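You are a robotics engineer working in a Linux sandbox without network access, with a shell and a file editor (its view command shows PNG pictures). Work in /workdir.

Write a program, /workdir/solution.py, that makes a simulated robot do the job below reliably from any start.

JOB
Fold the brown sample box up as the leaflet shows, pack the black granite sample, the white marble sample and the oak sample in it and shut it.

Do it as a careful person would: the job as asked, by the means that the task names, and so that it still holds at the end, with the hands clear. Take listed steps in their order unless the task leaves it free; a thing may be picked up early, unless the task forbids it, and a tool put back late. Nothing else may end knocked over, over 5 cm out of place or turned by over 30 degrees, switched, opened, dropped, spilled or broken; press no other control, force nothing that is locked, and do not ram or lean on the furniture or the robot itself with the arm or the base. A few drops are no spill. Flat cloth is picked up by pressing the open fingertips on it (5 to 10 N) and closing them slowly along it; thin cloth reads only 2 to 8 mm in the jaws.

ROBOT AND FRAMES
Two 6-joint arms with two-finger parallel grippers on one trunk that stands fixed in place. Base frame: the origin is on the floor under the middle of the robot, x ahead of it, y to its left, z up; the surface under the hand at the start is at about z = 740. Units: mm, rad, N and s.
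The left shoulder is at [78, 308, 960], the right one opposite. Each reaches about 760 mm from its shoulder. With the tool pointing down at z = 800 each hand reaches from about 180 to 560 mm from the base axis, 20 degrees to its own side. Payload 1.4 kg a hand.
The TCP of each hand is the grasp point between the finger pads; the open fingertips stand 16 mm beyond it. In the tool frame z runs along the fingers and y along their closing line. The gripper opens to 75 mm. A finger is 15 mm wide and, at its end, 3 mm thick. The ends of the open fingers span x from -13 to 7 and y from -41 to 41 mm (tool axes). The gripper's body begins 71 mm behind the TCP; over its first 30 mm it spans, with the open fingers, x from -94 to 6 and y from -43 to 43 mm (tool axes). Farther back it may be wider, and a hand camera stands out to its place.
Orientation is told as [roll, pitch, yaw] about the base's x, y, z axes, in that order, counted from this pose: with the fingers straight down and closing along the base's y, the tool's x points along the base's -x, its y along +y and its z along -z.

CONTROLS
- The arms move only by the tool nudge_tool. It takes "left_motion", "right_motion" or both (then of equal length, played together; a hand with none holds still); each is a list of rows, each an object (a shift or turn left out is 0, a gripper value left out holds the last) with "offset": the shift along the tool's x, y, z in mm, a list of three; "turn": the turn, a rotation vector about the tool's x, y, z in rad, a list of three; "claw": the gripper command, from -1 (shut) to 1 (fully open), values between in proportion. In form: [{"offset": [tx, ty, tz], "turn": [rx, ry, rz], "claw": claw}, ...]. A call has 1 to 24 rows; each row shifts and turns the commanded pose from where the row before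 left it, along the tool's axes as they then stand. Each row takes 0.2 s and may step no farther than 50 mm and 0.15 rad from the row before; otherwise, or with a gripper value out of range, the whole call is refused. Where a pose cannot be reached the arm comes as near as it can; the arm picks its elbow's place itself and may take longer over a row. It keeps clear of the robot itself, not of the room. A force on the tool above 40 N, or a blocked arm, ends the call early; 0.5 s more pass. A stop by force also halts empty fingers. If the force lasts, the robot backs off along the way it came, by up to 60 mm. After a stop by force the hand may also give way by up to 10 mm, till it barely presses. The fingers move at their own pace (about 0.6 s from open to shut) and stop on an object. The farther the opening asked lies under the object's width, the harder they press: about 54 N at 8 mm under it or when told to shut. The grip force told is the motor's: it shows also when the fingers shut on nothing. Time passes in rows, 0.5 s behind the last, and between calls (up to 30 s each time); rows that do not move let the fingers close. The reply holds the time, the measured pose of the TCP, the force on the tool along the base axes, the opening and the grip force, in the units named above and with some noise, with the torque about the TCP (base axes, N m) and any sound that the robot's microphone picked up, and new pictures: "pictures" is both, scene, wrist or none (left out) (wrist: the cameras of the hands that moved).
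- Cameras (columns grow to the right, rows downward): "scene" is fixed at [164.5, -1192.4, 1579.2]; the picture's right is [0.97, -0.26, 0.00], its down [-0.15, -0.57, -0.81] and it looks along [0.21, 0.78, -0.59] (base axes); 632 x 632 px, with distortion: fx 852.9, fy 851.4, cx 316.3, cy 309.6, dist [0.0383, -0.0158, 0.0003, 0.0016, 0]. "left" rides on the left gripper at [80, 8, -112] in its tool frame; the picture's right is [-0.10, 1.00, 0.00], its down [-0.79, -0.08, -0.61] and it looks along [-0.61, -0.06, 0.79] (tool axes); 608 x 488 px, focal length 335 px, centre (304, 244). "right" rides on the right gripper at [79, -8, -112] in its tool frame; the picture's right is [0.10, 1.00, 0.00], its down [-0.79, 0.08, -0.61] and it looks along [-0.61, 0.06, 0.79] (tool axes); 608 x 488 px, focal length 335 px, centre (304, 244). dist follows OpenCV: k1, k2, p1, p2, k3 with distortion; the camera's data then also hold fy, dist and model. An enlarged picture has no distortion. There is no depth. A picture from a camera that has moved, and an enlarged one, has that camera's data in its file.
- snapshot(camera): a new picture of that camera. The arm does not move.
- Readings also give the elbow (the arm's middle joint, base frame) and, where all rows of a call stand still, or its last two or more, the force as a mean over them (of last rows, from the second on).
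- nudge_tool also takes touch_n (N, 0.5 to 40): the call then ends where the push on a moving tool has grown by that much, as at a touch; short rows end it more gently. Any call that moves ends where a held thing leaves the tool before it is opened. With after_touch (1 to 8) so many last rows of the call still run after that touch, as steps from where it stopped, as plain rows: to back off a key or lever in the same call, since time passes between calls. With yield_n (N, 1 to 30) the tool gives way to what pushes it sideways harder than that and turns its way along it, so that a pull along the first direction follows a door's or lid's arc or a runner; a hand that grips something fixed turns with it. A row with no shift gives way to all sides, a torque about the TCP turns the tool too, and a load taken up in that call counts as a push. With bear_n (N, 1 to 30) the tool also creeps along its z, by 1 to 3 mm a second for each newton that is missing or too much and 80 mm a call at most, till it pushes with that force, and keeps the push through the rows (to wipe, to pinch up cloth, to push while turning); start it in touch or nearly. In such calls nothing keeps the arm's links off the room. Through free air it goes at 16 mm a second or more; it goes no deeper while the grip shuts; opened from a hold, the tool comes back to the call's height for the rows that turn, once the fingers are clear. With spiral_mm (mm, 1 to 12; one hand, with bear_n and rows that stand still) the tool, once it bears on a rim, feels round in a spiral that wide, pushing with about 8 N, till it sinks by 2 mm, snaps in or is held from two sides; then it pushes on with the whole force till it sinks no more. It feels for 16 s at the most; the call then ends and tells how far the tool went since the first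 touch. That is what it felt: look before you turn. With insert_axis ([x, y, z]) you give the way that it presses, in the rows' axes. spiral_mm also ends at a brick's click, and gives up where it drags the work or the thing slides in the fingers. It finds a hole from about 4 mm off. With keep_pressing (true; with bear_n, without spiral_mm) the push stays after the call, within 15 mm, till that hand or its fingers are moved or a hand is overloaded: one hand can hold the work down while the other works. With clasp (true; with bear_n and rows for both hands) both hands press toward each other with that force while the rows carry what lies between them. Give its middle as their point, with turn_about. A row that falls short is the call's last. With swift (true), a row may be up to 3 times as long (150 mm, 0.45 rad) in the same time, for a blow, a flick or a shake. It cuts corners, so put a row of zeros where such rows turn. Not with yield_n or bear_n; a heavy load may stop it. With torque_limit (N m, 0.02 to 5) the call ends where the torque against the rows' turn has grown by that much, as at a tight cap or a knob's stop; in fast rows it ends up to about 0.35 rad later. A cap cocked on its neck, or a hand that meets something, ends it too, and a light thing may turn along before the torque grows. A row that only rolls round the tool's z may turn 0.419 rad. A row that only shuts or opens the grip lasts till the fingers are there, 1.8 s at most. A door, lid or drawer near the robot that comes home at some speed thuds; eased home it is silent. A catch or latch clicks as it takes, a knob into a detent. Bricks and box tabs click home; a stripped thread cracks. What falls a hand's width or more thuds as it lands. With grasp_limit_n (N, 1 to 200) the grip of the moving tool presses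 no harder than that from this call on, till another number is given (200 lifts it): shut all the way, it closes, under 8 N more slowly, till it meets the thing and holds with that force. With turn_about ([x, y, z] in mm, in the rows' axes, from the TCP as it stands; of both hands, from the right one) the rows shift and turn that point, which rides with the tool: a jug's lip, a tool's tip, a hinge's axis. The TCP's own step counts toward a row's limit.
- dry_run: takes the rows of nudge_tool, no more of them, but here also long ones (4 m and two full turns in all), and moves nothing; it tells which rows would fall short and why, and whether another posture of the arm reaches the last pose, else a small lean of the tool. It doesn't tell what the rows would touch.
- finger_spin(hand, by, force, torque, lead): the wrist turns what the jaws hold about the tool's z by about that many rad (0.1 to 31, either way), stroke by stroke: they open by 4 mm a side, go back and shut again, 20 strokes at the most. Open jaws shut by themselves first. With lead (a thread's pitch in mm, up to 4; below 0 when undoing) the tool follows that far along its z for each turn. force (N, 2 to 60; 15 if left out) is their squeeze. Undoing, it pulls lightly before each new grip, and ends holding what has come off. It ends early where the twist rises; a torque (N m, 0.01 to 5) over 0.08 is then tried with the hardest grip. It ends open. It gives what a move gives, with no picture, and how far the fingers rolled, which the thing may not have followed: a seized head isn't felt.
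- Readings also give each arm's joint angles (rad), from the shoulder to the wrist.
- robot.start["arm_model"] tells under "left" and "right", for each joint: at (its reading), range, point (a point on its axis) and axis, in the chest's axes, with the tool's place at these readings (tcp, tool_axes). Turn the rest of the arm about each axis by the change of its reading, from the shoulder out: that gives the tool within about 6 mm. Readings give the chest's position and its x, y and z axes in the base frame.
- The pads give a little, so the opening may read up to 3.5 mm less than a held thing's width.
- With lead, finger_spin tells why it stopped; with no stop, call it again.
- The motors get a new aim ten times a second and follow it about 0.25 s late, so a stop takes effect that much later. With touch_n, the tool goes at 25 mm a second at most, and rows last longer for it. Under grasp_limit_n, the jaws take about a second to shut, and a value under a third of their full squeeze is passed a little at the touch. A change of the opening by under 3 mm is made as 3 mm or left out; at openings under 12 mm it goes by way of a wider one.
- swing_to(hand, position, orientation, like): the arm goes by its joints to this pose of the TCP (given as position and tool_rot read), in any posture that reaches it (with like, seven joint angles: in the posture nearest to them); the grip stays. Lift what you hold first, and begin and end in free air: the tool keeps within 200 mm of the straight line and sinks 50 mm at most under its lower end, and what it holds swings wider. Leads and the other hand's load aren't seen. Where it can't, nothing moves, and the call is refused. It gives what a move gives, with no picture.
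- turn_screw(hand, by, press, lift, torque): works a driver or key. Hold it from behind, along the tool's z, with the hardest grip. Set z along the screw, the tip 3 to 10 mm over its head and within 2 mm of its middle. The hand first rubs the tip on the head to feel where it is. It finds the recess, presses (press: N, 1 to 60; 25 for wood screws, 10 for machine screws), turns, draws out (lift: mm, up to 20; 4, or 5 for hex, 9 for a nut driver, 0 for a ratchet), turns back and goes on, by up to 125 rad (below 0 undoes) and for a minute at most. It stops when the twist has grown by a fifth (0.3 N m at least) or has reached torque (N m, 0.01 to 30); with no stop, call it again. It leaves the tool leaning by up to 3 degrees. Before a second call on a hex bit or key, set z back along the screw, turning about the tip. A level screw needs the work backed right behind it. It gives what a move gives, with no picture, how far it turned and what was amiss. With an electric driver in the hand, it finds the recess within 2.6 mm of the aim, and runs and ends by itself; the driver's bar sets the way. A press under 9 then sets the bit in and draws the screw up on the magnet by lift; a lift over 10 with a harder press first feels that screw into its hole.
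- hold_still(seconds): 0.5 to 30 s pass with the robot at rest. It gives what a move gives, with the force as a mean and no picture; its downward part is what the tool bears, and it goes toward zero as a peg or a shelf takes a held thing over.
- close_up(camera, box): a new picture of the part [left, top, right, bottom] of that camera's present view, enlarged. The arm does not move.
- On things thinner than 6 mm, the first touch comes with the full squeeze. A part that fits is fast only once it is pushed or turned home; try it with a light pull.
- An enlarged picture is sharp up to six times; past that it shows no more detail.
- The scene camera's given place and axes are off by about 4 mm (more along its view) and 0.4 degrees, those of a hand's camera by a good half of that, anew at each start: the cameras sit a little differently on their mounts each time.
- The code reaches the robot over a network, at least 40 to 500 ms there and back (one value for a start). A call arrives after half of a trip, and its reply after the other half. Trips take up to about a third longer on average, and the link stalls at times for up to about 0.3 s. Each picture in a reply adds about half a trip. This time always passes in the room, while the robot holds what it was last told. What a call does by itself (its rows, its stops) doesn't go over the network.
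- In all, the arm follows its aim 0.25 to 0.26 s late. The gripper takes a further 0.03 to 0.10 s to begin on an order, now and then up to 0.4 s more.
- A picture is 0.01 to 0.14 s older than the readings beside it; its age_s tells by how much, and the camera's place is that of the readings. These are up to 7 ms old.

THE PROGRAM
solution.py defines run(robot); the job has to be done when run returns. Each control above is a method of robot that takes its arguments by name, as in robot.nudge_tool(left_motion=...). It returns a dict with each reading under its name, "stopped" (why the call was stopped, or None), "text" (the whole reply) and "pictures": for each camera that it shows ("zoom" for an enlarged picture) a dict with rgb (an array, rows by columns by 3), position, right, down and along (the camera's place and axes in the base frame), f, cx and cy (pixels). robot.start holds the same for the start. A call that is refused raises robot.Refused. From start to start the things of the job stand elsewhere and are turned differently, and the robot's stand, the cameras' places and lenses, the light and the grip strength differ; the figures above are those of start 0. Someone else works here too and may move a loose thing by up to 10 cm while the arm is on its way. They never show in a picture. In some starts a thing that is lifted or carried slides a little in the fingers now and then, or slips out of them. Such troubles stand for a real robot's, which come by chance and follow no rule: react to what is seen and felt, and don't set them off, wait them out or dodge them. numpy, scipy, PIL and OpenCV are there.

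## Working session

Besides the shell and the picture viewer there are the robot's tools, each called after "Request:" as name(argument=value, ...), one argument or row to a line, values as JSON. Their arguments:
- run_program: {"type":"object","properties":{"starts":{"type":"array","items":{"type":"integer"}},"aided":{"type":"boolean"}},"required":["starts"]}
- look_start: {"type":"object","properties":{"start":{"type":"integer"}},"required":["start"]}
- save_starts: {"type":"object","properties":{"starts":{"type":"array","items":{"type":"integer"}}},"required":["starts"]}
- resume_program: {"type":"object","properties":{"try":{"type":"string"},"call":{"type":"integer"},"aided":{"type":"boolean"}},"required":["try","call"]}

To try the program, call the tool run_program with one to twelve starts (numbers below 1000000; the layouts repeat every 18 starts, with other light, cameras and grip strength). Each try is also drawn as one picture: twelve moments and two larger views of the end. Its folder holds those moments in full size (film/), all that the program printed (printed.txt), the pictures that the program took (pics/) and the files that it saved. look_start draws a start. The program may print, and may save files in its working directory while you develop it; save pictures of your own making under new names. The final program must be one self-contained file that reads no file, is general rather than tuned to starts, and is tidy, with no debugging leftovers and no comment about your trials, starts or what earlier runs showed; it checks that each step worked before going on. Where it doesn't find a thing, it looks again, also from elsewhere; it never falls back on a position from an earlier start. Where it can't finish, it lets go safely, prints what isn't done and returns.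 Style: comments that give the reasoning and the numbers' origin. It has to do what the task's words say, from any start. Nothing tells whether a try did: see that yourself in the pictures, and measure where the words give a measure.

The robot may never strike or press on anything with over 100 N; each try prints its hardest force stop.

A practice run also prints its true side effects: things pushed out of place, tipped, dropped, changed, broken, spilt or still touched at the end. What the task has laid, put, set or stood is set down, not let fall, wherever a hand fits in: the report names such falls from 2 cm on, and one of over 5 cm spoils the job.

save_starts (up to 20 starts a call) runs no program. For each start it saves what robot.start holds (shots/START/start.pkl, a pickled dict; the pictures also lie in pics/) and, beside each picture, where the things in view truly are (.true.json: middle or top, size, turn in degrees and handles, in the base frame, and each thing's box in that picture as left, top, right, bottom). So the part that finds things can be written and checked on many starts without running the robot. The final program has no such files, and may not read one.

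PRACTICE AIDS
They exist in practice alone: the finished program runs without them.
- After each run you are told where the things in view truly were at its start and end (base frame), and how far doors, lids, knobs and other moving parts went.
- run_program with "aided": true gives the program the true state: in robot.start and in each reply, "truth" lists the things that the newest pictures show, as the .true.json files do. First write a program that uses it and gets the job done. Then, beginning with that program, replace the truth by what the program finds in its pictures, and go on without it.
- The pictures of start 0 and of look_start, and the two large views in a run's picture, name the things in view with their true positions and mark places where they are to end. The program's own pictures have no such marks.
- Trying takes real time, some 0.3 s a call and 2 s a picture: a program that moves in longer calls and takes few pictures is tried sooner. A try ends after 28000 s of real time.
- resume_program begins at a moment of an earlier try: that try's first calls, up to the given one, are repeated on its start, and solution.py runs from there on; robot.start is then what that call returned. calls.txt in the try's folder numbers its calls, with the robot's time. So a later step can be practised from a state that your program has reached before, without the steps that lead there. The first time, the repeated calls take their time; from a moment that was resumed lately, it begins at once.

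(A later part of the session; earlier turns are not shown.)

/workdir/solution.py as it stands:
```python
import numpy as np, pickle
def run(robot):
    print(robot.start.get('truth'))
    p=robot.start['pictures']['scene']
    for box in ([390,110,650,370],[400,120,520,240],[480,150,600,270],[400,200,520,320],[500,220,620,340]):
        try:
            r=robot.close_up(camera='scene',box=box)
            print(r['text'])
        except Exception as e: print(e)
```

Request:
run_program(
  starts=[1],
  aided=true,
)

```text
start 1: the program ran to its end; ended at 4 s after 5 calls; force stops 0; side effects: none; picture: runs/002_start1/film.png
truly, at the start (base frame, mm): brown sample box middle [380.0, -167.0, 741.0], turned -148.0 degrees; black granite sample middle [646.0, 201.0, 762.0], turned 123.0 degrees; brown sample box inside top [381.0, -169.0, 743.0], turned -148.0 degrees; white marble sample middle [572.0, 158.0, 762.0], turned 116.0 degrees; oak sample middle [498.0, 116.0, 762.0], turned 122.0 degrees; brown sample box front wall middle [325.0, -78.0, 741.0], turned to -0.0 degrees (shut 90.0, open 0.0); brown sample box wall top middle [310.0, -55.0, 741.0], turned to -0.0 degrees (shut 90.0, open 0.0); brown sample box inner wall middle [297.0, -32.0, 741.0], turned to 0.0 degrees (shut 90.0, open 0.0); brown sample box right front ear middle [226.0, -136.0, 741.0], turned to -0.0 degrees (shut 90.0, open 0.0); brown sample box right side middle [282.0, -228.0, 741.0], turned to 0.0 degrees (shut 90.0, open 0.0); brown sample box left front ear middle [421.0, -15.0, 741.0], turned to -0.0 degrees (shut 90.0, open 0.0); green plug middle [496.0, 494.0, 758.0], turned -176.0 degrees; brown sample box left side middle [478.0, -106.0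, 741.0], turned to 0.0 degrees (shut 90.0, open 0.0); brown sample box back wall middle [436.0, -257.0, 741.0], turned to -0.0 degrees (shut 90.0, open 0.0); blue plug middle [535.0, 533.0, 758.0], turned 176.0 degrees; brown sample box right back ear middle [338.0, -317.0, 741.0], turned to 0.0 degrees (shut 90.0, open 0.0)
truly, at the end (base frame, mm): brown sample box middle [380.0, -167.0, 741.0], turned -148.0 degrees; black granite sample middle [646.0, 201.0, 762.0], turned 123.0 degrees; brown sample box inside top [381.0, -169.0, 743.0], turned -148.0 degrees; white marble sample middle [572.0, 158.0, 762.0], turned 116.0 degrees; oak sample middle [498.0, 116.0, 762.0], turned 122.0 degrees; brown sample box front wall middle [325.0, -78.0, 741.0], turned to -0.0 degrees (shut 90.0, open 0.0); brown sample box wall top middle [310.0, -55.0, 741.0], turned to -0.0 degrees (shut 90.0, open 0.0); brown sample box inner wall middle [297.0, -32.0, 741.0], turned to 0.0 degrees (shut 90.0, open 0.0); brown sample box right front ear middle [226.0, -136.0, 741.0], turned to -0.0 degrees (shut 90.0, open 0.0); brown sample box right side middle [282.0, -228.0, 741.0], turned to 0.0 degrees (shut 90.0, open 0.0); brown sample box left front ear middle [421.0, -15.0, 741.0], turned to -0.0 degrees (shut 90.0, open 0.0); green plug middle [496.0, 494.0, 758.0], turned -176.0 degrees; brown sample box left side middle [478.0, -106.0, 741.0], turned to 0.0 degrees (shut 90.0, open 0.0); brown sample box back wall middle [436.0, -257.0, 741.0], turned to -0.0 degrees (shut 90.0, open 0.0); blue plug middle [535.0, 533.0, 758.0], turned 176.0 degrees; brown sample box right back ear middle [338.0, -317.0, 741.0], turned to 0.0 degrees (shut 90.0, open 0.0)
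truly, parts that move: brown sample box front wall turns from 90 (shut) to 0 (open) degrees: -0 at the start, -0 to -0 on the way, -0 at the end; brown sample box wall top turns from 90 (shut) to 0 (open) degrees: -0 at the start, -0 to -0 on the way, -0 at the end; brown sample box inner wall turns from 90 (shut) to 0 (open) degrees: 0 at the start, 0 to 0 on the way, 0 at the end; brown sample box right front ear turns from 90 (shut) to 0 (open) degrees: -0 at the start, -0 to -0 on the way, -0 at the end; brown sample box right side turns from 90 (shut) to 0 (open) degrees: 0 at the start, 0 to 0 on the way, 0 at the end; brown sample box left front ear turns from 90 (shut) to 0 (open) degrees: -0 at the start, -0 to -0 on the way, -0 at the end; brown sample box left side turns from 90 (shut) to 0 (open) degrees: 0 at the start, 0 to 0 on the way, 0 at the end; brown sample box back wall turns from 90 (shut) to 0 (open) degrees: -0 at the start, -0 to -0 on the way, -0 at the end
mple', 'centre': [498.0, 116.0, 762.0], 'size': [60.0, 50.0, 20.0], 'yaw': 122.0, 'tilt': 0, 'foot_top_z': [752.0, 772.0]}, {'name': 'brown sample box front wall', 'centre': [325.0, -78.0, 741.0], 'moves': 'turns', 'axis': [0.85, 0.53, 0.0], 'pivot': [337.0, -98.0, 741.0], 'now': -0.0, 'shut_open': [90.0, 0.0]}, {'name': 'brown sample box wall top', 'centre': [310.0, -55.0, 741.0], 'moves': 'turns', 'axis': [0.85, 0.53, 0.0], 'pivot': [312.0, -58.0, 741.0], 'now': -0.0, 'shut_open': [90.0, 0.0]}, {'name': 'brown sample box inner wall', 'centre': [297.0, -32.0, 741.0], 'handles': [[289.0, -19.0, 741.0]], 'moves': 'turns', 'axis': [0.85, 0.53, 0.0], 'pivot': [309.0, -52.0, 741.0], 'now': 0.0, 'shut_open': [90.0, 0.0]}, {'name': 'brown sample box right front ear', 'centre': [226.0, -136.0, 741.0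], 'handles': [[217.0, -115.0, 741.0]], 'moves': 'turns', 'axis': [0.85, 0.53, 0.0], 'pivot': [241.0, -162.0, 741.0], 'now': -0.0, 'shut_open': [90.0, 0.0]}, {'name': 'brown sample box right side', 'centre': [282.0, -228.0, 741.0], 'moves': 'turns', 'axis': [-0.53, 0.85, 0.0], 'pivot': [302.0, -215.0, 741.0], 'now': 0.0, 'shut_open': [90.0, 0.0]}, {'name': 'brown sample box left front ear', 'centre': [421.0, -15.0, 741.0], 'handles': [[401.0, -1.0, 741.0]], 'moves': 'turns', 'axis': [0.85, 0.53, 0.0], 'pivot': [437.0, -40.0, 741.0], 'now': -0.0, 'shut_open': [90.0, 0.0]}, {'name': 'green plug', 'centre': [496.0, 494.0, 758.0], 'size': [13.0, 13.0, 48.0], 'yaw': -176.0, 'tilt': 90, 'foot_top_z': [752.0, 765.0]}, {'name': 'brown sample box left side', 'centre': [478.0, -106.0, 741.0], 'moves': 'turns', 'axis': [0.53, -0.85, 0.0], 'pivot': [458.0, -119.0, 741.0], 'now': 0.0, 'shut_open': [90.0, 0.0]}, {'name': 'brown sample box back wall', 'centre': [436.0, -257.0, 741.0], 'moves': 'turns', 'axis': [-0.85, -0.53, 0.0], 'pivot': [423.0, -236.0, 741.0], 'now': -0.0, 'shut_open': [90.0, 0.0]}, {'name': 'blue plug', 'centre': [535.0, 533.0, 758.0], 'size': [13.0, 13.0, 48.0], 'yaw': 176.0, 'tilt': 90, 'foot_top_z': [752.0, 765.0]}, {'name': 'brown sample box right back ear', 'centre': [338.0, -317.0, 741.0], 'handles': [[352.0, -331.0, 741.0]], 'moves': 'turns', 'axis': [-0.85, -0.53, 0.0], 'pivot': [323.0, -295.0, 741.0], 'now': 0.0, 'shut_open': [90.0, 0.0]}]
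650 is not a number from 0 to 632
5.27 times; it has an f, cx and cy of its own
5.27 times; it has an f, cx and cy of its own
5.26 times; it has an f, cx and cy of its own
5.28 times; it has an f, cx and cy of its own
```

```bash
cd /workdir; ls -R runs/002_start1 | head -50; cat runs/002_start1/calls.txt; python3 -c "
from PIL import Image
import glob
fs=sorted(glob.glob('runs/002_start1/pics/*zoom*.png'))
print(fs,[Image.open(f).size for f in fs])
im=Image.new('RGB',(1264,1264))
for i,f in enumerate(fs[:4]): im.paste(Image.open(f),((i%2)*632,(i//2)*632))
im.save('dev/a.png')
"
```

```text
runs/002_start1:
calls.txt
film
film.png
pics
printed.txt
solution.py

runs/002_start1/film:
00_0s.png
01_0s.png
02_0s.png
03_0s.png
04_0s.png
05_0s.png
06_4s.png
07_4s.png
08_4s.png
09_4s.png
10_4s.png
11_4s.png

runs/002_start1/pics:
000_left.json
000_left.png
000_right.json
000_right.png
000_scene.json
000_scene.png
001_zoom.json
001_zoom.png
002_zoom.json
002_zoom.png
003_zoom.json
003_zoom.png
004_zoom.json
004_zoom.png
1 0.9 s close_up
2 1.8 s close_up
3 2.5 s close_up
4 3.3 s close_up
['runs/002_start1/pics/001_zoom.png', 'runs/002_start1/pics/002_zoom.png', 'runs/002_start1/pics/003_zoom.png', 'runs/002_start1/pics/004_zoom.png'] [(632, 632), (632, 632), (632, 632), (632, 632)]
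```

View /workdir/dev/a.png

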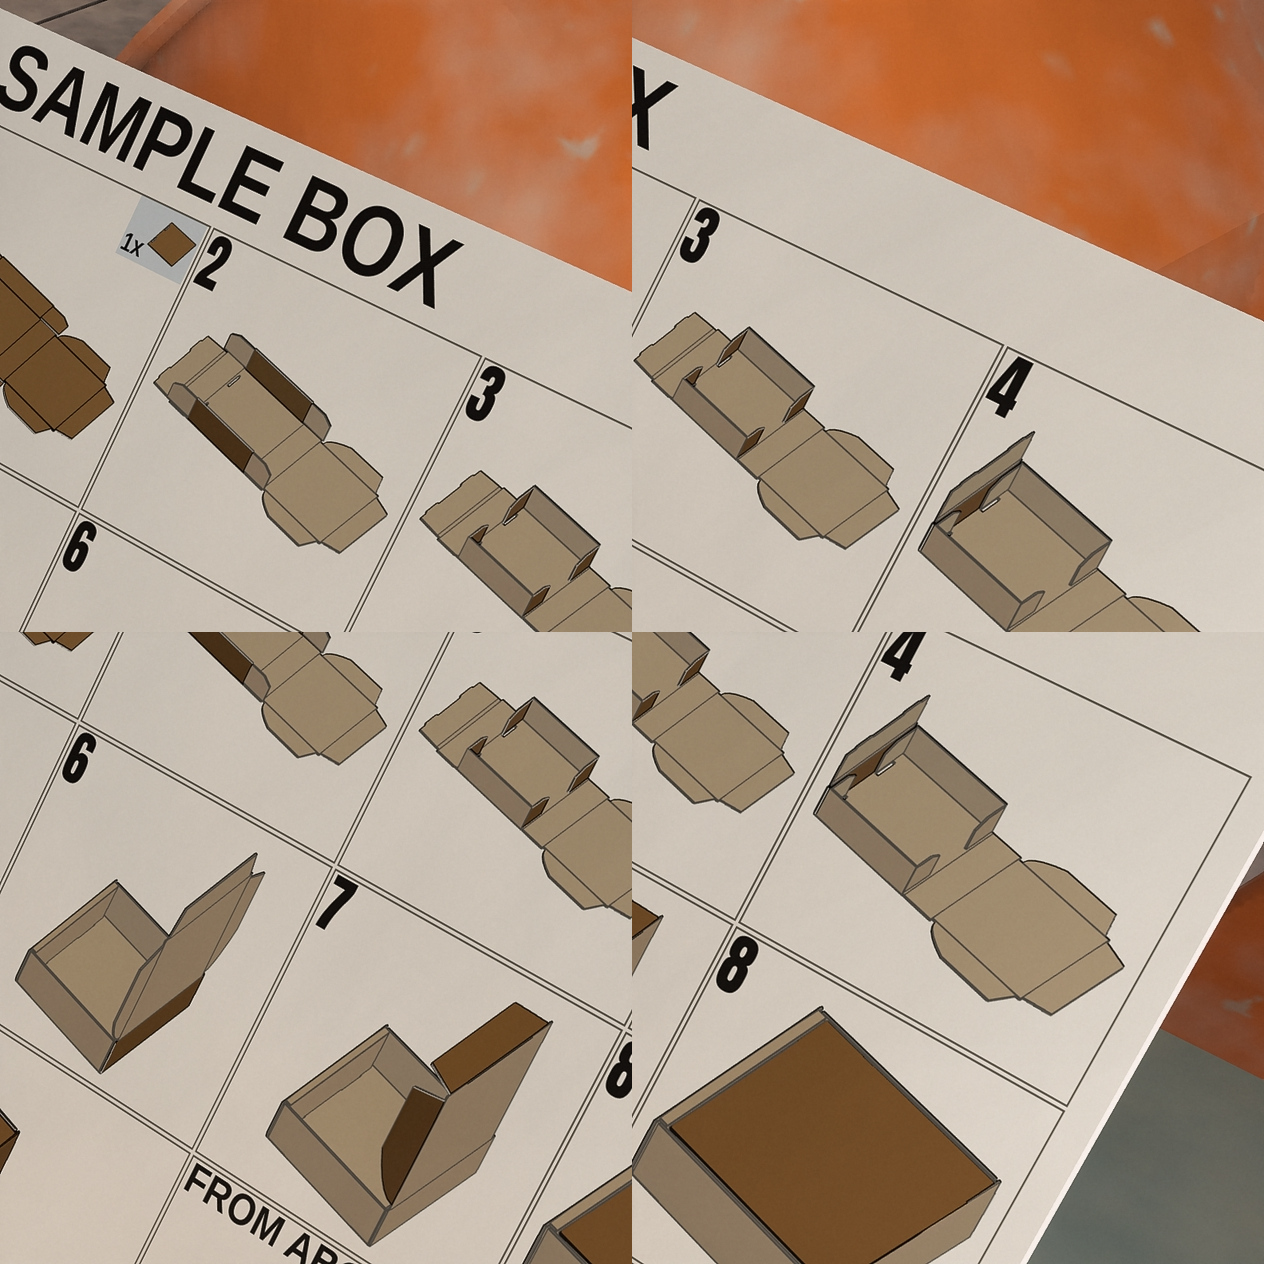

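```bash
cd /workdir; python3 -c "
import json,pickle,numpy as np
from collections import defaultdict
D=defaultdict(lambda:defaultdict(list))
for s in range(18):
    T={}
    for c in ['scene','right','left']:
        for t in json.load(open(f'shots/{s}/pics/000_{c}.true.json'))['things']: T[t['name']]=t
    b=T['brown sample box']
    a=np.radians(b['yaw']-180); R=np.array([[np.cos(a),-np.sin(a),0],[np.sin(a),np.cos(a),0],[0,0,1]])
    o=np.array(b['centre'])
    for n,t in T.items():
        if n.startswith('brown'):
            for k in ['centre','pivot','top']:
                if k in t: D[n][k].append(R.T@(np.array(t[k])-o))
            if 'handles' in t: D[n]['handle'].append(R.T@(np.array(t['handles'][0])-o))
            if 'axis' in t: D[n]['axis'].append(R.T@np.array(t['axis']))
        if n=='sample board': print(s,t)
np.set_printoptions(precision=1,suppress=True)
for n in sorted(D):
    print(n,{k:(np.mean(v,0),len(v)) for k,v in D[n].items()})
"; python3 -c "
import scipy,cv2,numpy,PIL; print(scipy.__version__,cv2.__version__,numpy.__version__,PIL.__version__)
import importlib
for m in ['mujoco','matplotlib','numba','torch','sklearn','skimage']:
    try: importlib.import_module(m); print(m,'yes')
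    except Exception as e: print(m,'no')
"; which gcc g++ clang
```

```text
4 {'name': 'sample board', 'centre': [541.0, 266.0, 746.0], 'size': [100.0, 260.0, 12.0], 'yaw': -112.0, 'tilt': 0, 'foot_top_z': [740.0, 752.0], 'box': [294, 156, 436, 322]}
5 {'name': 'sample board', 'centre': [490.0, 143.0, 746.0], 'size': [100.0, 260.0, 12.0], 'yaw': -68.0, 'tilt': 0, 'foot_top_z': [740.0, 752.0], 'box': [155, 109, 349, 324]}
8 {'name': 'sample board', 'centre': [352.0, 86.0, 746.0], 'size': [100.0, 260.0, 12.0], 'yaw': -89.0, 'tilt': 0, 'foot_top_z': [740.0, 752.0], 'box': [244, 0, 374, 247]}
9 {'name': 'sample board', 'centre': [395.0, 136.0, 746.0], 'size': [100.0, 260.0, 12.0], 'yaw': -103.0, 'tilt': 0, 'foot_top_z': [740.0, 752.0], 'box': [259, 46, 373, 271]}
10 {'name': 'sample board', 'centre': [371.0, 142.0, 746.0], 'size': [100.0, 260.0, 12.0], 'yaw': 118.0, 'tilt': 0, 'foot_top_z': [740.0, 752.0], 'box': [229, 11, 428, 255]}
13 {'name': 'sample board', 'centre': [346.0, 197.0, 746.0], 'size': [100.0, 260.0, 12.0], 'yaw': -50.0, 'tilt': 0, 'foot_top_z': [740.0, 752.0], 'box': [221, 4, 451, 239]}
15 {'name': 'sample board', 'centre': [426.0, 188.0, 746.0], 'size': [100.0, 260.0, 12.0], 'yaw': -118.0, 'tilt': 0, 'foot_top_z': [740.0, 752.0], 'box': [264, 81, 416, 276]}
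16 {'name': 'sample board', 'centre': [464.0, 290.0, 746.0], 'size': [100.0, 260.0, 12.0], 'yaw': -103.0, 'tilt': 0, 'foot_top_z': [740.0, 752.0], 'box': [280, 33, 432, 283]}
brown sample box {'centre': (array([0., 0., 0.]), 18)}
brown sample box back wall {'centre': (array([  -0. , -105.2,    0. ]), 18), 'pivot': (array([  0. , -81.6,   0. ]), 18), 'axis': (array([-1., -0.,  0.]), 18)}
brown sample box front wall {'centre': (array([ -0. , 105.5,   0. ]), 18), 'pivot': (array([ 0.1, 81.6,  0. ]), 18), 'axis': (array([1., 0., 0.]), 18)}
brown sample box inner wall {'centre': (array([ -0.1, 158.8,   0. ]), 16), 'pivot': (array([ -0.2, 135.6,   0. ]), 16), 'handle': (array([  0. , 173.7,   0. ]), 16), 'axis': (array([1., 0., 0.]), 16)}
brown sample box inside {'top': (array([-0.1, -1.6,  2. ]), 18)}
brown sample box left back ear {'centre': (array([ 114.9, -104.6,    0. ]), 10), 'pivot': (array([115.8, -77.9,   0. ]), 10), 'handle': (array([ 105.4, -124.4,    0. ]), 10), 'axis': (array([-1., -0.,  0.]), 10)}
brown sample box left front ear {'centre': (array([115.2, 107.5,   0. ]), 10), 'pivot': (array([115.6,  78.2,   0. ]), 10), 'handle': (array([105.3, 130.3,   0. ]), 10), 'axis': (array([1., 0., 0.]), 10)}
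brown sample box left lid wing {'centre': (array([ 104.4, -208.6,    0. ]), 3), 'pivot': (array([  86.4, -205.3,    0. ]), 3), 'handle': (array([ 117.3, -219.6,    0. ]), 3), 'axis': (array([-0., -1.,  0.]), 3)}
brown sample box left side {'centre': (array([115.1,   0.2,   0. ]), 16), 'pivot': (array([91.6,  0.1,  0. ]), 16), 'axis': (array([ 0., -1.,  0.]), 16)}
brown sample box lid {'centre': (array([   0. , -205.1,    0. ]), 11), 'pivot': (array([   0.1, -128.5,    0. ]), 11), 'axis': (array([-1., -0.,  0.]), 11)}
brown sample box lid flap {'centre': (array([   0.4, -300.3,    0. ]), 3), 'pivot': (array([   0.3, -281.8,    0. ]), 3), 'handle': (array([   0.1, -312.5,    0. ]), 3), 'axis': (array([-1., -0.,  0.]), 3)}
brown sample box right back ear {'centre': (array([-115.1, -104.6,    0. ]), 14), 'pivot': (array([-115.8,  -78.1,    0. ]), 14), 'handle': (array([-110.8, -124.5,    0. ]), 14), 'axis': (array([-1.,  0.,  0.]), 14)}
brown sample box right front ear {'centre': (array([-115.1,  107.4,    0. ]), 17), 'pivot': (array([-115.7,   78.3,    0. ]), 17), 'handle': (array([-110.9,  130.4,    0. ]), 17), 'axis': (array([1., 0., 0.]), 17)}
brown sample box right lid wing {'centre': (array([-104.9, -208.3,    0. ]), 9), 'pivot': (array([ -86.9, -205.3,    0. ]), 9), 'handle': (array([-117.9, -219.1,    0. ]), 9), 'axis': (array([0., 1., 0.]), 9)}
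brown sample box right side {'centre': (array([-115.2,    0. ,    0. ]), 18), 'pivot': (array([-91.5,   0. ,   0. ]), 18), 'axis': (array([-0.,  1.,  0.]), 18)}
brown sample box wall top {'centre': (array([ -0.1, 132.4,   0. ]), 17), 'pivot': (array([ -0.2, 128.7,   0. ]), 17), 'axis': (array([1., 0., 0.]), 17)}
1.16.1 4.12.0 2.3.5 12.3.0
mujoco yes
matplotlib no
numba no
torch no
sklearn no
skimage nowhich: no gcc in (/usr/local/sbin:/usr/local/bin:/usr/sbin:/usr/bin:/sbin:/bin)
which: no g++ in (/usr/local/sbin:/usr/local/bin:/usr/sbin:/usr/bin:/sbin:/bin)
which: no clang in (/usr/local/sbin:/usr/local/bin:/usr/sbin:/usr/bin:/sbin:/bin)
```

```bash
cd /workdir; python3 -c "
from PIL import Image
im=Image.new('RGB',(608*3,488*2))
for i,s in enumerate([1,2,4,9,13,16]):
    im.paste(Image.open(f'shots/{s}/pics/000_right.png'),((i%3)*608,(i//3)*488))
im.save('dev/a.png')
"
```

```text
(no output)
```

View /workdir/dev/a.png

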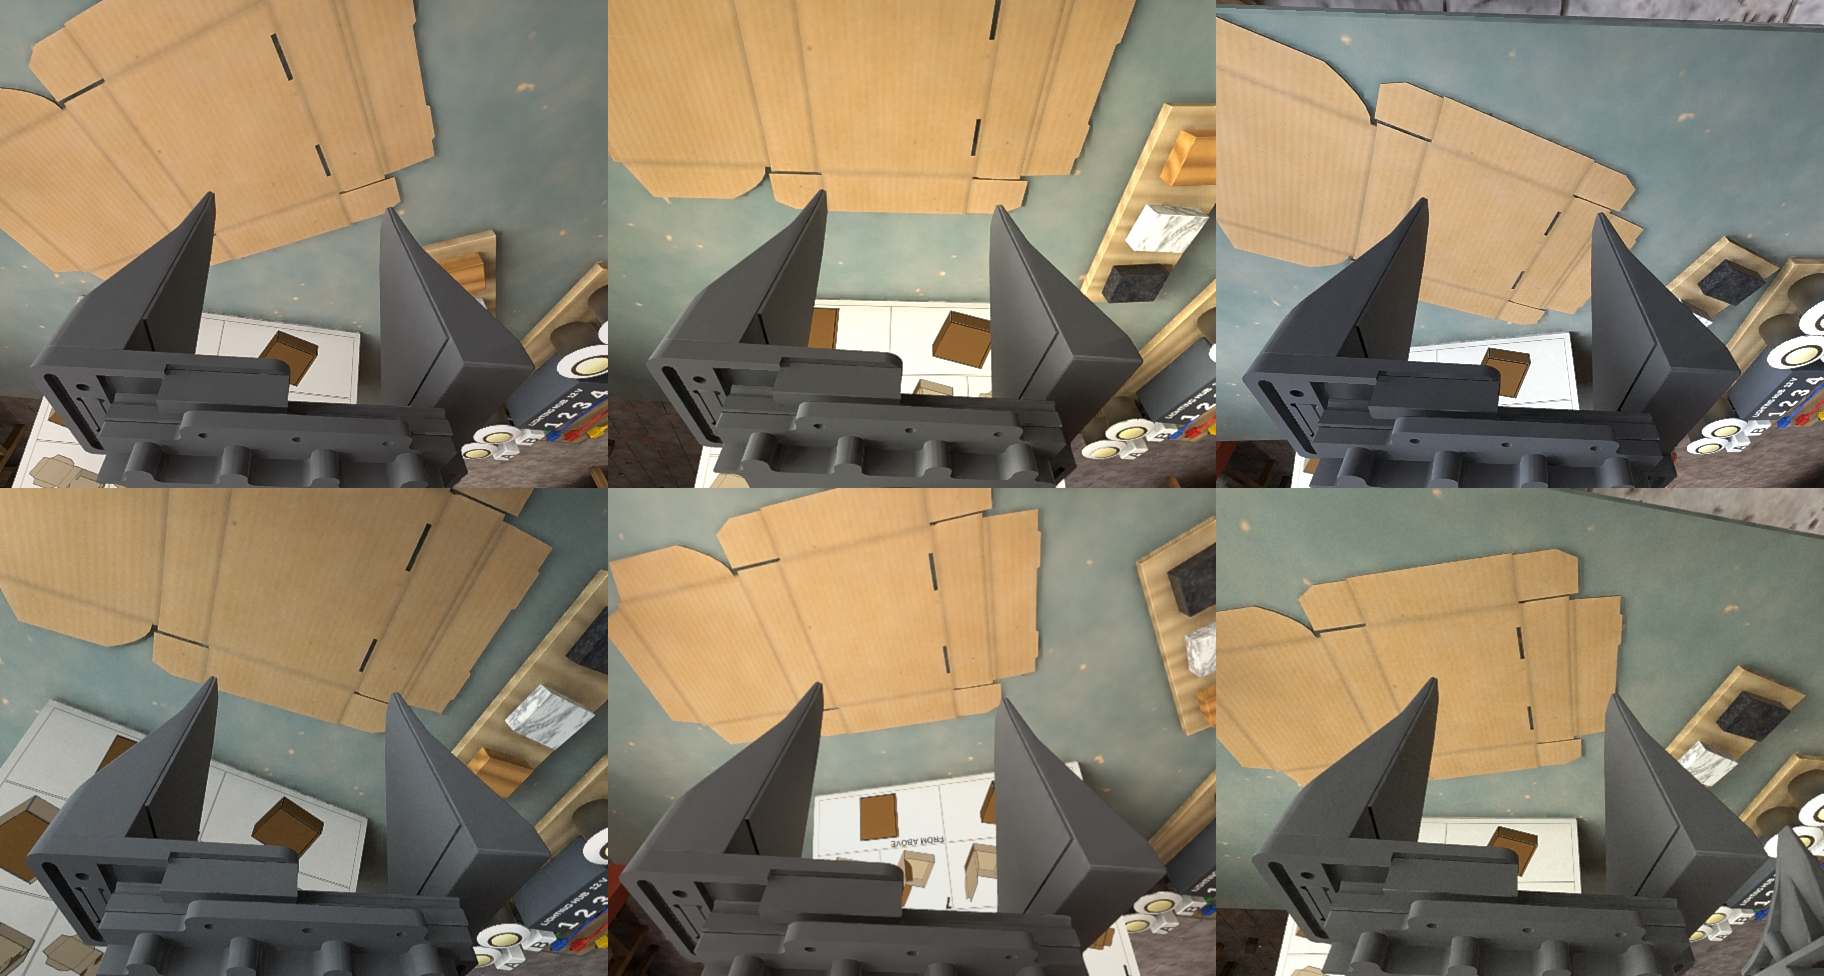

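```bash
cd /workdir
cat > dev/lib0.py <<'EOF'
import numpy as np, pickle, math
from scipy.spatial.transform import Rotation as Rot
np.set_printoptions(precision=1,suppress=True,linewidth=200)
DOWN=np.diag([-1.,1.,-1.])
def rv(v): return Rot.from_rotvec(np.asarray(v,float)).as_matrix()
def logr(R): return Rot.from_matrix(R).as_rotvec()
def rpy2R(r): return Rot.from_euler('xyz',r).as_matrix()@DOWN
def R2rpy(R): return Rot.from_matrix(R@DOWN).as_euler('xyz')
def Rz(d): return rv([0,0,np.radians(d)])
def Ry(d): return rv([0,np.radians(d),0])
def Rx(d): return rv([np.radians(d),0,0])
IDX=[0,1,3,4,5,6]
class Kin:
    def __init__(s,m,chest=(0,0,960)):
        s.q0=np.array(m['at'])[IDX]; s.lim=np.array(m['range'])[IDX]
        s.pt=np.array(m['point'])[IDX]+chest; s.ax=np.array(m['axis'])[IDX]; s.ax/=np.linalg.norm(s.ax,axis=1)[:,None]
        s.p0=np.array(m['tcp'])+chest
        U,_,V=np.linalg.svd(np.array(m['tool_axes']).T); s.R0=U@V
        s.K=[np.array([[0,-a[2],a[1]],[a[2],0,-a[0]],[-a[1],a[0],0]]) for a in s.ax]
    def chain(s,q):
        R=np.eye(3);t=np.zeros(3);P=[];A=[];F=[]
        for i in range(6):
            P.append(R@s.pt[i]+t);A.append(R@s.ax[i])
            d=q[i]-s.q0[i];K=s.K[i]
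            Ri=np.eye(3)+math.sin(d)*K+(1-math.cos(d))*K@K
            t=t+R@(s.pt[i]-Ri@s.pt[i]);R=R@Ri
            F.append((R,t))
        return R@s.p0+t,R@s.R0,np.array(P),np.array(A),F
    def fk(s,q): return s.chain(q)[:2]
    def jac(s,q):
        p,R,P,A,_=s.chain(q)
        return p,R,np.vstack([np.cross(A,p-P).T,A.T])
    def ik(s,p,R,q=None,it=60):
        q=(s.q0 if q is None else np.array(q)).copy()
        W=np.array([1,1,1,200,200,200.])
        for _ in range(it):
            pc,Rc,J=s.jac(q)
            e=np.r_[p-pc,logr(R@Rc.T)]*W
            if np.abs(e).max()<0.02: break
            J=J*W[:,None]
            dq=np.linalg.solve(J.T@J+25*np.eye(6),J.T@e)
            m=np.abs(dq).max()
            if m>0.4: dq*=0.4/m
            q=np.clip(q+dq,s.lim[:,0],s.lim[:,1])
        return q,np.linalg.norm(e)
EOF
cat > dev/e1.py <<'EOF'
LOG=[]
def run(robot):
    st=robot.start
    kin={h:Kin(st['arm_model'][h]) for h in ('left','right')}
    cmd={h:[np.array(st[h+'_position']),rpy2R(st[h+'_tool_rot'])] for h in kin}
    def go(h,p,R,claw=None,pics=None,step=30,**kw):
        p0,R0=cmd[h]
        w=logr(R0.T@R)
        n=int(max(1,np.ceil(np.linalg.norm(p-p0)/step),np.ceil(np.linalg.norm(w)/0.12)))
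        rows=[];Rc=R0
        for i in range(n):
            rows.append({'offset':list(Rc.T@(p-p0)/n),'turn':list(w/n)})
            if claw is not None: rows[-1]['claw']=claw
            Rc=Rc@rv(w/n)
        if pics: kw['pictures']=pics
        r=robot.nudge_tool(**{h+'_motion':rows},**kw)
        cmd[h]=[np.array(p,float),R]
        pm,Rm=np.array(r[h+'_position']),rpy2R(r[h+'_tool_rot'])
        pf,Rf=kin[h].fk(np.array(r[h+'_joint angles'])[IDX])
        print(h,'t',r['t'],'cmd',p,'err',pm-p,np.degrees(logr(Rm@R.T)),'fk',pf-pm,np.degrees(logr(Rf@Rm.T)),'F',r[h+'_wrist_force'],r['stopped'])
        LOG.append(dict(h=h,cmd=(p,R),r=r))
        return r
    A=np.array
    b=[t for t in st['truth'] if t['name']=='brown sample box'][0]
    c=A(b['centre'])
    p,R=cmd['right']
    for i in range(3): r=go('right',p,R)
    print(r['text'])
    for i in range(3): r=go('right',p+[10*(i+1),0,0],R)
    for i in range(3): r=go('right',p+[30-2*(i+1),0,0],R)
    for (d,z,yaw,pitch) in [((-40,0),950,0,0),((0,0),950,0,25),((0,-100),900,0,15),((0,-100),900,40,10),((0,50),880,-40,0),((0,50),850,0,0),((0,0),800,0,0),((0,0),800,60,0),((0,0),800,-60,0),((50,0),800,0,-30),((-50,-100),820,0,-30),((-100,-200),900,0,0)]:
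        go('right',A([c[0]+d[0],c[1]+d[1],z]),Rz(yaw)@Ry(pitch)@DOWN)
        go('right',*cmd['right'],pics='wrist')
    pickle.dump((st,LOG),open('log.pkl','wb'))
EOF
cat dev/lib0.py dev/e1.py > solution.py
```

```text
(no output)
```

Request:
run_program(
  starts=[13],
  aided=true,
)

```text
start 13: the program ran to its end; ended at 44 s after 33 calls; force stops 0; side effects: none; picture: runs/003_start13/film.png
truly, at the start (base frame, mm): brown sample box middle [374.0, -187.0, 741.0], turned -164.0 degrees; black granite sample middle [280.0, 143.0, 762.0], turned -47.0 degrees; brown sample box inside top [374.0, -188.0, 743.0], turned -164.0 degrees; white marble sample middle [346.0, 197.0, 762.0], turned -54.0 degrees; oak sample middle [411.0, 252.0, 762.0], turned -48.0 degrees; sample board middle [346.0, 197.0, 746.0], turned -50.0 degrees; brown sample box front wall middle [345.0, -85.0, 741.0], turned to -0.0 degrees (shut 90.0, open 0.0); brown sample box right front ear middle [233.0, -115.0, 741.0], turned to -0.0 degrees (shut 90.0, open 0.0); brown sample box right side middle [263.0, -218.0, 741.0], turned to 0.0 degrees (shut 90.0, open 0.0); brown sample box wall top middle [337.0, -60.0, 741.0], turned to -0.0 degrees (shut 90.0, open 0.0); brown sample box inner wall middle [330.0, -34.0, 741.0], turned to 0.0 degrees (shut 90.0, open 0.0); brown sample box back wall middle [403.0, -288.0, 741.0], turned to -0.0 degrees (shut 90.0, open 0.0); brown sample box right back ear middle [292.0, -319.0, 741.0], turned to 0.0 degrees (shut 90.0, open 0.0); brown sample box left front ear middle [455.0, -52.0, 741.0], turned to -0.0 degrees (shut 90.0, open 0.0); brown sample box left side middle [484.0, -155.0, 741.0], turned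 to 0.0 degrees (shut 90.0, open 0.0); brown sample box left back ear middle [513.0, -256.0, 741.0], turned to 0.0 degrees (shut 90.0, open 0.0)
truly, at the end (base frame, mm): brown sample box middle [374.0, -187.0, 741.0], turned -164.0 degrees; black granite sample middle [280.0, 143.0, 762.0], turned -47.0 degrees; brown sample box inside top [374.0, -188.0, 743.0], turned -164.0 degrees; white marble sample middle [346.0, 197.0, 762.0], turned -54.0 degrees; oak sample middle [411.0, 252.0, 762.0], turned -48.0 degrees; brown sample box right back ear middle [292.0, -319.0, 741.0], turned to 0.0 degrees (shut 90.0, open 0.0); brown sample box right lid wing middle [330.0, -416.0, 741.0], turned to 0.0 degrees (shut 90.0, open 0.0); brown sample box lid middle [430.0, -384.0, 741.0], turned to 0.0 degrees (shut 90.0, open 0.0); brown sample box right side middle [263.0, -218.0, 741.0], turned to 0.0 degrees (shut 90.0, open 0.0); brown sample box back wall middle [403.0, -288.0, 741.0], turned to -0.0 degrees (shut 90.0, open 0.0); brown sample box lid flap middle [456.0, -476.0, 741.0], turned to 0.0 degrees (shut 90.0, open 0.0); sample board middle [346.0, 197.0, 746.0], turned -50.0 degrees; brown sample box left lid wing middle [532.0, -358.0, 741.0], turned to 0.0 degrees (shut 90.0, open 0.0); brown sample box right front ear middle [233.0, -115.0, 741.0], turned to -0.0 degrees (shut 90.0, open 0.0); brown sample box left back ear middle [513.0, -256.0, 741.0], turned to 0.0 degrees (shut 90.0, open 0.0); brown sample box inner wall middle [330.0, -34.0, 741.0], turned to 0.0 degrees (shut 90.0, open 0.0)
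truly, parts that move: brown sample box front wall turns from 90 (shut) to 0 (open) degrees: -0 at the start, -0 to -0 on the way, -0 at the end; brown sample box right front ear turns from 90 (shut) to 0 (open) degrees: -0 at the start, -0 to -0 on the way, -0 at the end; brown sample box right side turns from 90 (shut) to 0 (open) degrees: 0 at the start, 0 to 0 on the way, 0 at the end; brown sample box wall top turns from 90 (shut) to 0 (open) degrees: -0 at the start, -0 to -0 on the way, -0 at the end; brown sample box inner wall turns from 90 (shut) to 0 (open) degrees: 0 at the start, 0 to 0 on the way, 0 at the end; brown sample box back wall turns from 90 (shut) to 0 (open) degrees: -0 at the start, -0 to -0 on the way, -0 at the end; brown sample box right back ear turns from 90 (shut) to 0 (open) degrees: 0 at the start, 0 to 0 on the way, 0 at the end; brown sample box left front ear turns from 90 (shut) to 0 (open) degrees: -0 at the start, -0 to -0 on the way, -0 at the end
0. ] [-0.   0.  -0.1] F [7.1, 1.1, 0.7] None
right t 16.3 cmd [ 374. -287.  900.] err [-11.8   1.8  -3.7] [ 0.8 -9.  -2.7] fk [-0.3 -0.1 -0.2] [-0.1  0.   0. ] F [6.6, 0.6, 0.3] None
right t 17.2 cmd [ 374. -287.  900.] err [-9.2  0.6 -4.2] [ 0.6 -9.4 -1.2] fk [ 0.  -0.2  0.3] [ 0.   0.  -0.1] F [7.4, 1.0, 0.1] None
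right t 20.3 cmd [ 374. -137.  880.] err [-7.6 -2.2 -5.9] [-0.6 -8.7  2.4] fk [-0.1  0.1  0.5] [-0.  -0.   0.1] F [6.8, 2.6, -0.9] None
right t 21.2 cmd [ 374. -137.  880.] err [-5.7 -0.5 -5.1] [-0.3 -9.   0.5] fk [-0.   0.  -0.2] [-0.1  0.  -0.1] F [7.0, 1.7, -0.5] None
right t 23.1 cmd [ 374. -137.  850.] err [-6.2 -2.7  3. ] [ 0.6 -9.5 -2.6] fk [-0.   0.5 -0.6] [-0.1  0.   0. ] F [-5.9, -3.3, -0.4] None
right t 24.0 cmd [ 374. -137.  850.] err [-5.4 -3.4  2.5] [ 0.5 -9.7 -1.2] fk [-0.2  0.3 -0.1] [-0.  0.  0.] F [-5.1, -4.1, 0.4] None
right t 25.3 cmd [ 374. -187.  800.] err [ 9.2  1.5 10.3] [ -0.3 -10.8  -1.2] fk [-0.4 -0.2 -0.2] [-0.   0.1 -0. ] F [-0.8, -0.4, 2.1] None
right t 26.2 cmd [ 374. -187.  800.] err [13.8  2.2 10.5] [  0.  -11.8  -0.7] fk [-0.1 -0.4 -0.3] [-0.1  0.  -0.1] F [0.4, 0.8, 3.0] None
right t 28.7 cmd [ 374. -187.  800.] err [ 9.1 -0.1  3.3] [  0.6 -10.3  -2.6] fk [ 0.5 -0.3  0.3] [ 0. -0. -0.] F [1.9, 0.5, 0.9] None
right t 29.6 cmd [ 374. -187.  800.] err [10.9 -0.9  3.3] [  0.6 -10.4  -1. ] fk [0.2 0.  0.5] [-0.1 -0.1 -0. ] F [1.6, 0.5, 0.9] None
right t 34.0 cmd [ 374. -187.  800.] err [ 5.5 -1.9 -4.8] [-1.1 -9.1  1.7] fk [-0.2 -0.4 -0.2] [-0.   0.1 -0. ] F [5.6, 2.3, -2.3] None
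right t 34.9 cmd [ 374. -187.  800.] err [ 6.3 -1.5 -4.7] [-1.  -9.1  0.9] fk [ 0.  -0.3 -0.2] [-0. -0. -0.] F [6.1, 2.6, -1.4] None
right t 37.6 cmd [ 424. -187.  800.] err [ 3.3 -3.1  0.1] [ 0.6 -7.9 -2.1] fk [0.5 0.  0.6] [-0.1 -0.1 -0.1] F [5.2, 0.4, -2.9] None
right t 38.4 cmd [ 424. -187.  800.] err [ 7.6 -2.5  2.8] [ 0.2 -9.1 -0.8] fk [-0.   0.1 -0.1] [-0.1 -0.  -0.1] F [5.7, 1.0, -2.5] None
right t 40.2 cmd [ 324. -287.  820.] err [ 6.  -1.6 -9.9] [-0.5 -9.5 -1.9] fk [0.3 0.  0.3] [ 0.1 -0.1  0. ] F [3.9, 1.1, -1.4] None
right t 41.0 cmd [ 324. -287.  820.] err [  6.3  -0.1 -10. ] [-0.2 -9.7 -0.7] fk [-0.3 -0.   0.1] [-0.  0.  0.] F [4.8, 1.5, -2.2] None
right t 42.9 cmd [ 274. -387.  900.] err [ -4.1  -0.8 -19.9] [ -0.5 -12.1  -1.2] fk [-0.5  0.2 -0.1] [ 0.  -0.  -0.1] F [-3.9, 3.3, -1.1] None
right t 43.8 cmd [ 274. -387.  900.] err [ -8.7   0.8 -19.9] [ -0.2 -11.1  -0.7] fk [-0.2 -0.2 -0.2] [-0.  0. -0.] F [-3.1, 1.3, -1.1] None
```

```bash
cd /workdir; cut -c1-260 runs/003_start13/printed.txt | head -42; ls runs/003_start13
```

```text
right t 0.8 cmd [ 303.8 -140.  1017.7] err [0. 0. 0.] [0. 0. 0.] fk [-0.1  0.1  0.4] [ 0.1 -0.   0.1] F [0.2, 0.0, -0.2] None
right t 1.7 cmd [ 303.8 -140.  1017.7] err [0. 0. 0.] [0. 0. 0.] fk [-0.1  0.1  0.4] [ 0.1 -0.   0.1] F [0.2, -0.2, -0.2] None
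right t 2.5 cmd [ 303.8 -140.  1017.7] err [0. 0. 0.] [0. 0. 0.] fk [-0.1  0.1  0.4] [ 0.1 -0.   0.1] F [-0.2, 0.4, 0.1] None
t: 2.5
left_position: [301.3, 140.9, 1001.1]
left_tool_rot: [-0.003, -0.004, -0.014]
left_wrist_force: [-0.6, 0.7, -0.7]
left_mean force: [-0.1, 0.08, 0.16]
left_wrist_torque: [0.01, 0.03, 0.0]
left_grip_width: 74.9
left_finger_force: 0.1
left_joint angles: [0.51, 0.208, 0.0, 1.51, 1.419, 1.569, 0.496]
left_elbow: [124.8, 263.9, 1218.1]
right_position: [303.8, -140.0, 1017.7]
right_tool_rot: [-0.009, -0.007, 0.017]
right_wrist_force: [-0.2, 0.4, 0.1]
right_mean force: [0.27, -0.21, -0.18]
right_wrist_torque: [0.0, -0.01, -0.01]
right_grip_width: 74.9
right_finger_force: 0.1
right_joint angles: [0.515, 0.23, 0.0, 1.415, 1.494, 1.581, 0.497]
right_elbow: [130.0, -259.9, 1216.9]
right joints allow a turn about the tool's z of: [1.571, -2.618]
chest position: [-0.1, 0.1, 959.8]
chest axes: [[1.0, 0.0, 0.0], [0.0, 1.0, 0.0], [0.0, 0.0, 1.0]]
right t 3.4 cmd [ 313.8 -140.  1017.7] err [-3.6  0.9  0.9] [ 0.2 -0.4 -0.3] fk [-0.2 -0.1  0.1] [-0.1  0.  -0. ] F [-6.1, -2.3, -4.2] None
right t 4.2 cmd [ 323.8 -140.  1017.7] err [-2.3  1.4  0.3] [ 0.4 -0.6 -0.5] fk [ 0.  -0.4  0.2] [-0.1  0.   0.1] F [-6.4, -3.0, -3.9] None
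right t 5.1 cmd [ 333.8 -140.  1017.7] err [-2.2  1.1  0.4] [ 0.4 -0.6 -0.5] fk [ 0.4 -0.1  0. ] [-0.1 -0.1  0.1] F [-6.3, -3.0, -4.7] None
right t 6.0 cmd [ 331.8 -140.  1017.7] err [-0.6  0.8  0.8] [ 0.2 -0.5 -0.3] fk [-0.1 -0.4 -0.2] [-0.1  0.1 -0. ] F [-4.5, -0.7, -1.9] None
right t 6.8 cmd [ 329.8 -140.  1017.7] err [1.4 0.9 0.9] [ 0.2 -0.5 -0.3] fk [-0.1 -0.4 -0.3] [-0.1  0.  -0.1] F [-0.7, 0.6, -0.2] None
right t 7.7 cmd [ 327.8 -140.  1017.7] err [3.  1.3 1. ] [ 0.2 -0.6 -0.3] fk [-0.  -0.2 -0.4] [-0.1  0.2 -0. ] F [2.4, 1.1, 1.3] None
right t 8.9 cmd [ 334. -187.  950.] err [-5.8 -2.2 -2.9] [-1.6  2.5 -1.1] fk [-0.4  0.2 -0.2] [-0.  -0.   0.1] F [6.4, 3.2, 0.8] None
right t 9.8 cmd [ 334. -187.  950.] err [-0.4 -0.8 -3.8] [-1.1  1.1 -0.5] fk [-0.2  0.1  0. ] [ 0.   0.1 -0. ] F [6.3, 3.6, 1.0] None
right t 11.2 cmd [ 374. -187.  950.] err [-15.5  -0.9  -1. ] [ -0.7 -12.3  -0.3] fk [ 0.1 -0.1  0.1] [ 0. -0. -0.] F [-8.0, -1.6, -2.3] None
right t 12.0 cmd [ 374. -187.  950.] err [-18.4  -1.4   0.4] [ -0.8 -11.5  -0.2] fk [-0.1 -0.2  0.1] [-0.  -0.  -0.1] F [-7.6, -1.0, -1.3] None
right t 13.5 cmd [ 374. -287.  900.] err [-15.7   5.3  -2.5] [ 0.2 -7.5 -1.5] fk [-0.6  0.1 -0. ] [-0.   0.1  0.1] F [7.4, 0.0, -1.1] None
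right t 14.4 cmd [ 374. -287.  900.] err [-10.    4.   -3.7] [ 0.5 -9.2 -0.7] fk [-0.1 -0.3 -0. ] [-0.   0.  -0.1] F [7.1, 1.1, 0.7] None
right t 16.3 cmd [ 374. -287.  900.] err [-11.8   1.8  -3.7] [ 0.8 -9.  -2.7] fk [-0.3 -0.1 -0.2] [-0.1  0.   0. ] F [6.6, 0.6, 0.3] None
right t 17.2 cmd [ 374. -287.  900.] err [-9.2  0.6 -4.2] [ 0.6 -9.4 -1.2] fk [ 0.  -0.2  0.3] [ 0.   0.  -0.1] F [7.4, 1.0, 0.1] None
right t 20.3 cmd [ 374. -137.  880.] err [-7.6 -2.2 -5.9] [-0.6 -8.7  2.4] fk [-0.1  0.1  0.5] [-0.  -0.   0.1] F [6.8, 2.6, -0.9] None
right t 21.2 cmd [ 374. -137.  880.] err [-5.7 -0.5 -5.1] [-0.3 -9.   0.5] fk [-0.   0.  -0.2] [-0.1  0.  -0.1] F [7.0, 1.7, -0.5] None
right t 23.1 cmd [ 374. -137.  850.] err [-6.2 -2.7  3. ] [ 0.6 -9.5 -2.6] fk [-0.   0.5 -0.6] [-0.1  0.   0. ] F [-5.9, -3.3, -0.4] None
calls.txt
film
film.png
log.pkl
pics
printed.txt
solution.py
```

```bash
cd /workdir; python3 -c "
from PIL import Image
import glob
fs=sorted(glob.glob('runs/003_start13/pics/*right.png'))[1:]
print(fs)
im=Image.new('RGB',(456*4,366*3))
for i,f in enumerate(fs[:12]): im.paste(Image.open(f).resize((456,366)),((i%4)*456,(i//4)*366))
im.save('dev/a.png')
"
```

```text
['runs/003_start13/pics/012_right.png', 'runs/003_start13/pics/015_right.png', 'runs/003_start13/pics/017_right.png', 'runs/003_start13/pics/020_right.png', 'runs/003_start13/pics/022_right.png', 'runs/003_start13/pics/025_right.png', 'runs/003_start13/pics/027_right.png', 'runs/003_start13/pics/030_right.png', 'runs/003_start13/pics/033_right.png', 'runs/003_start13/pics/035_right.png', 'runs/003_start13/pics/038_right.png', 'runs/003_start13/pics/040_right.png']
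```

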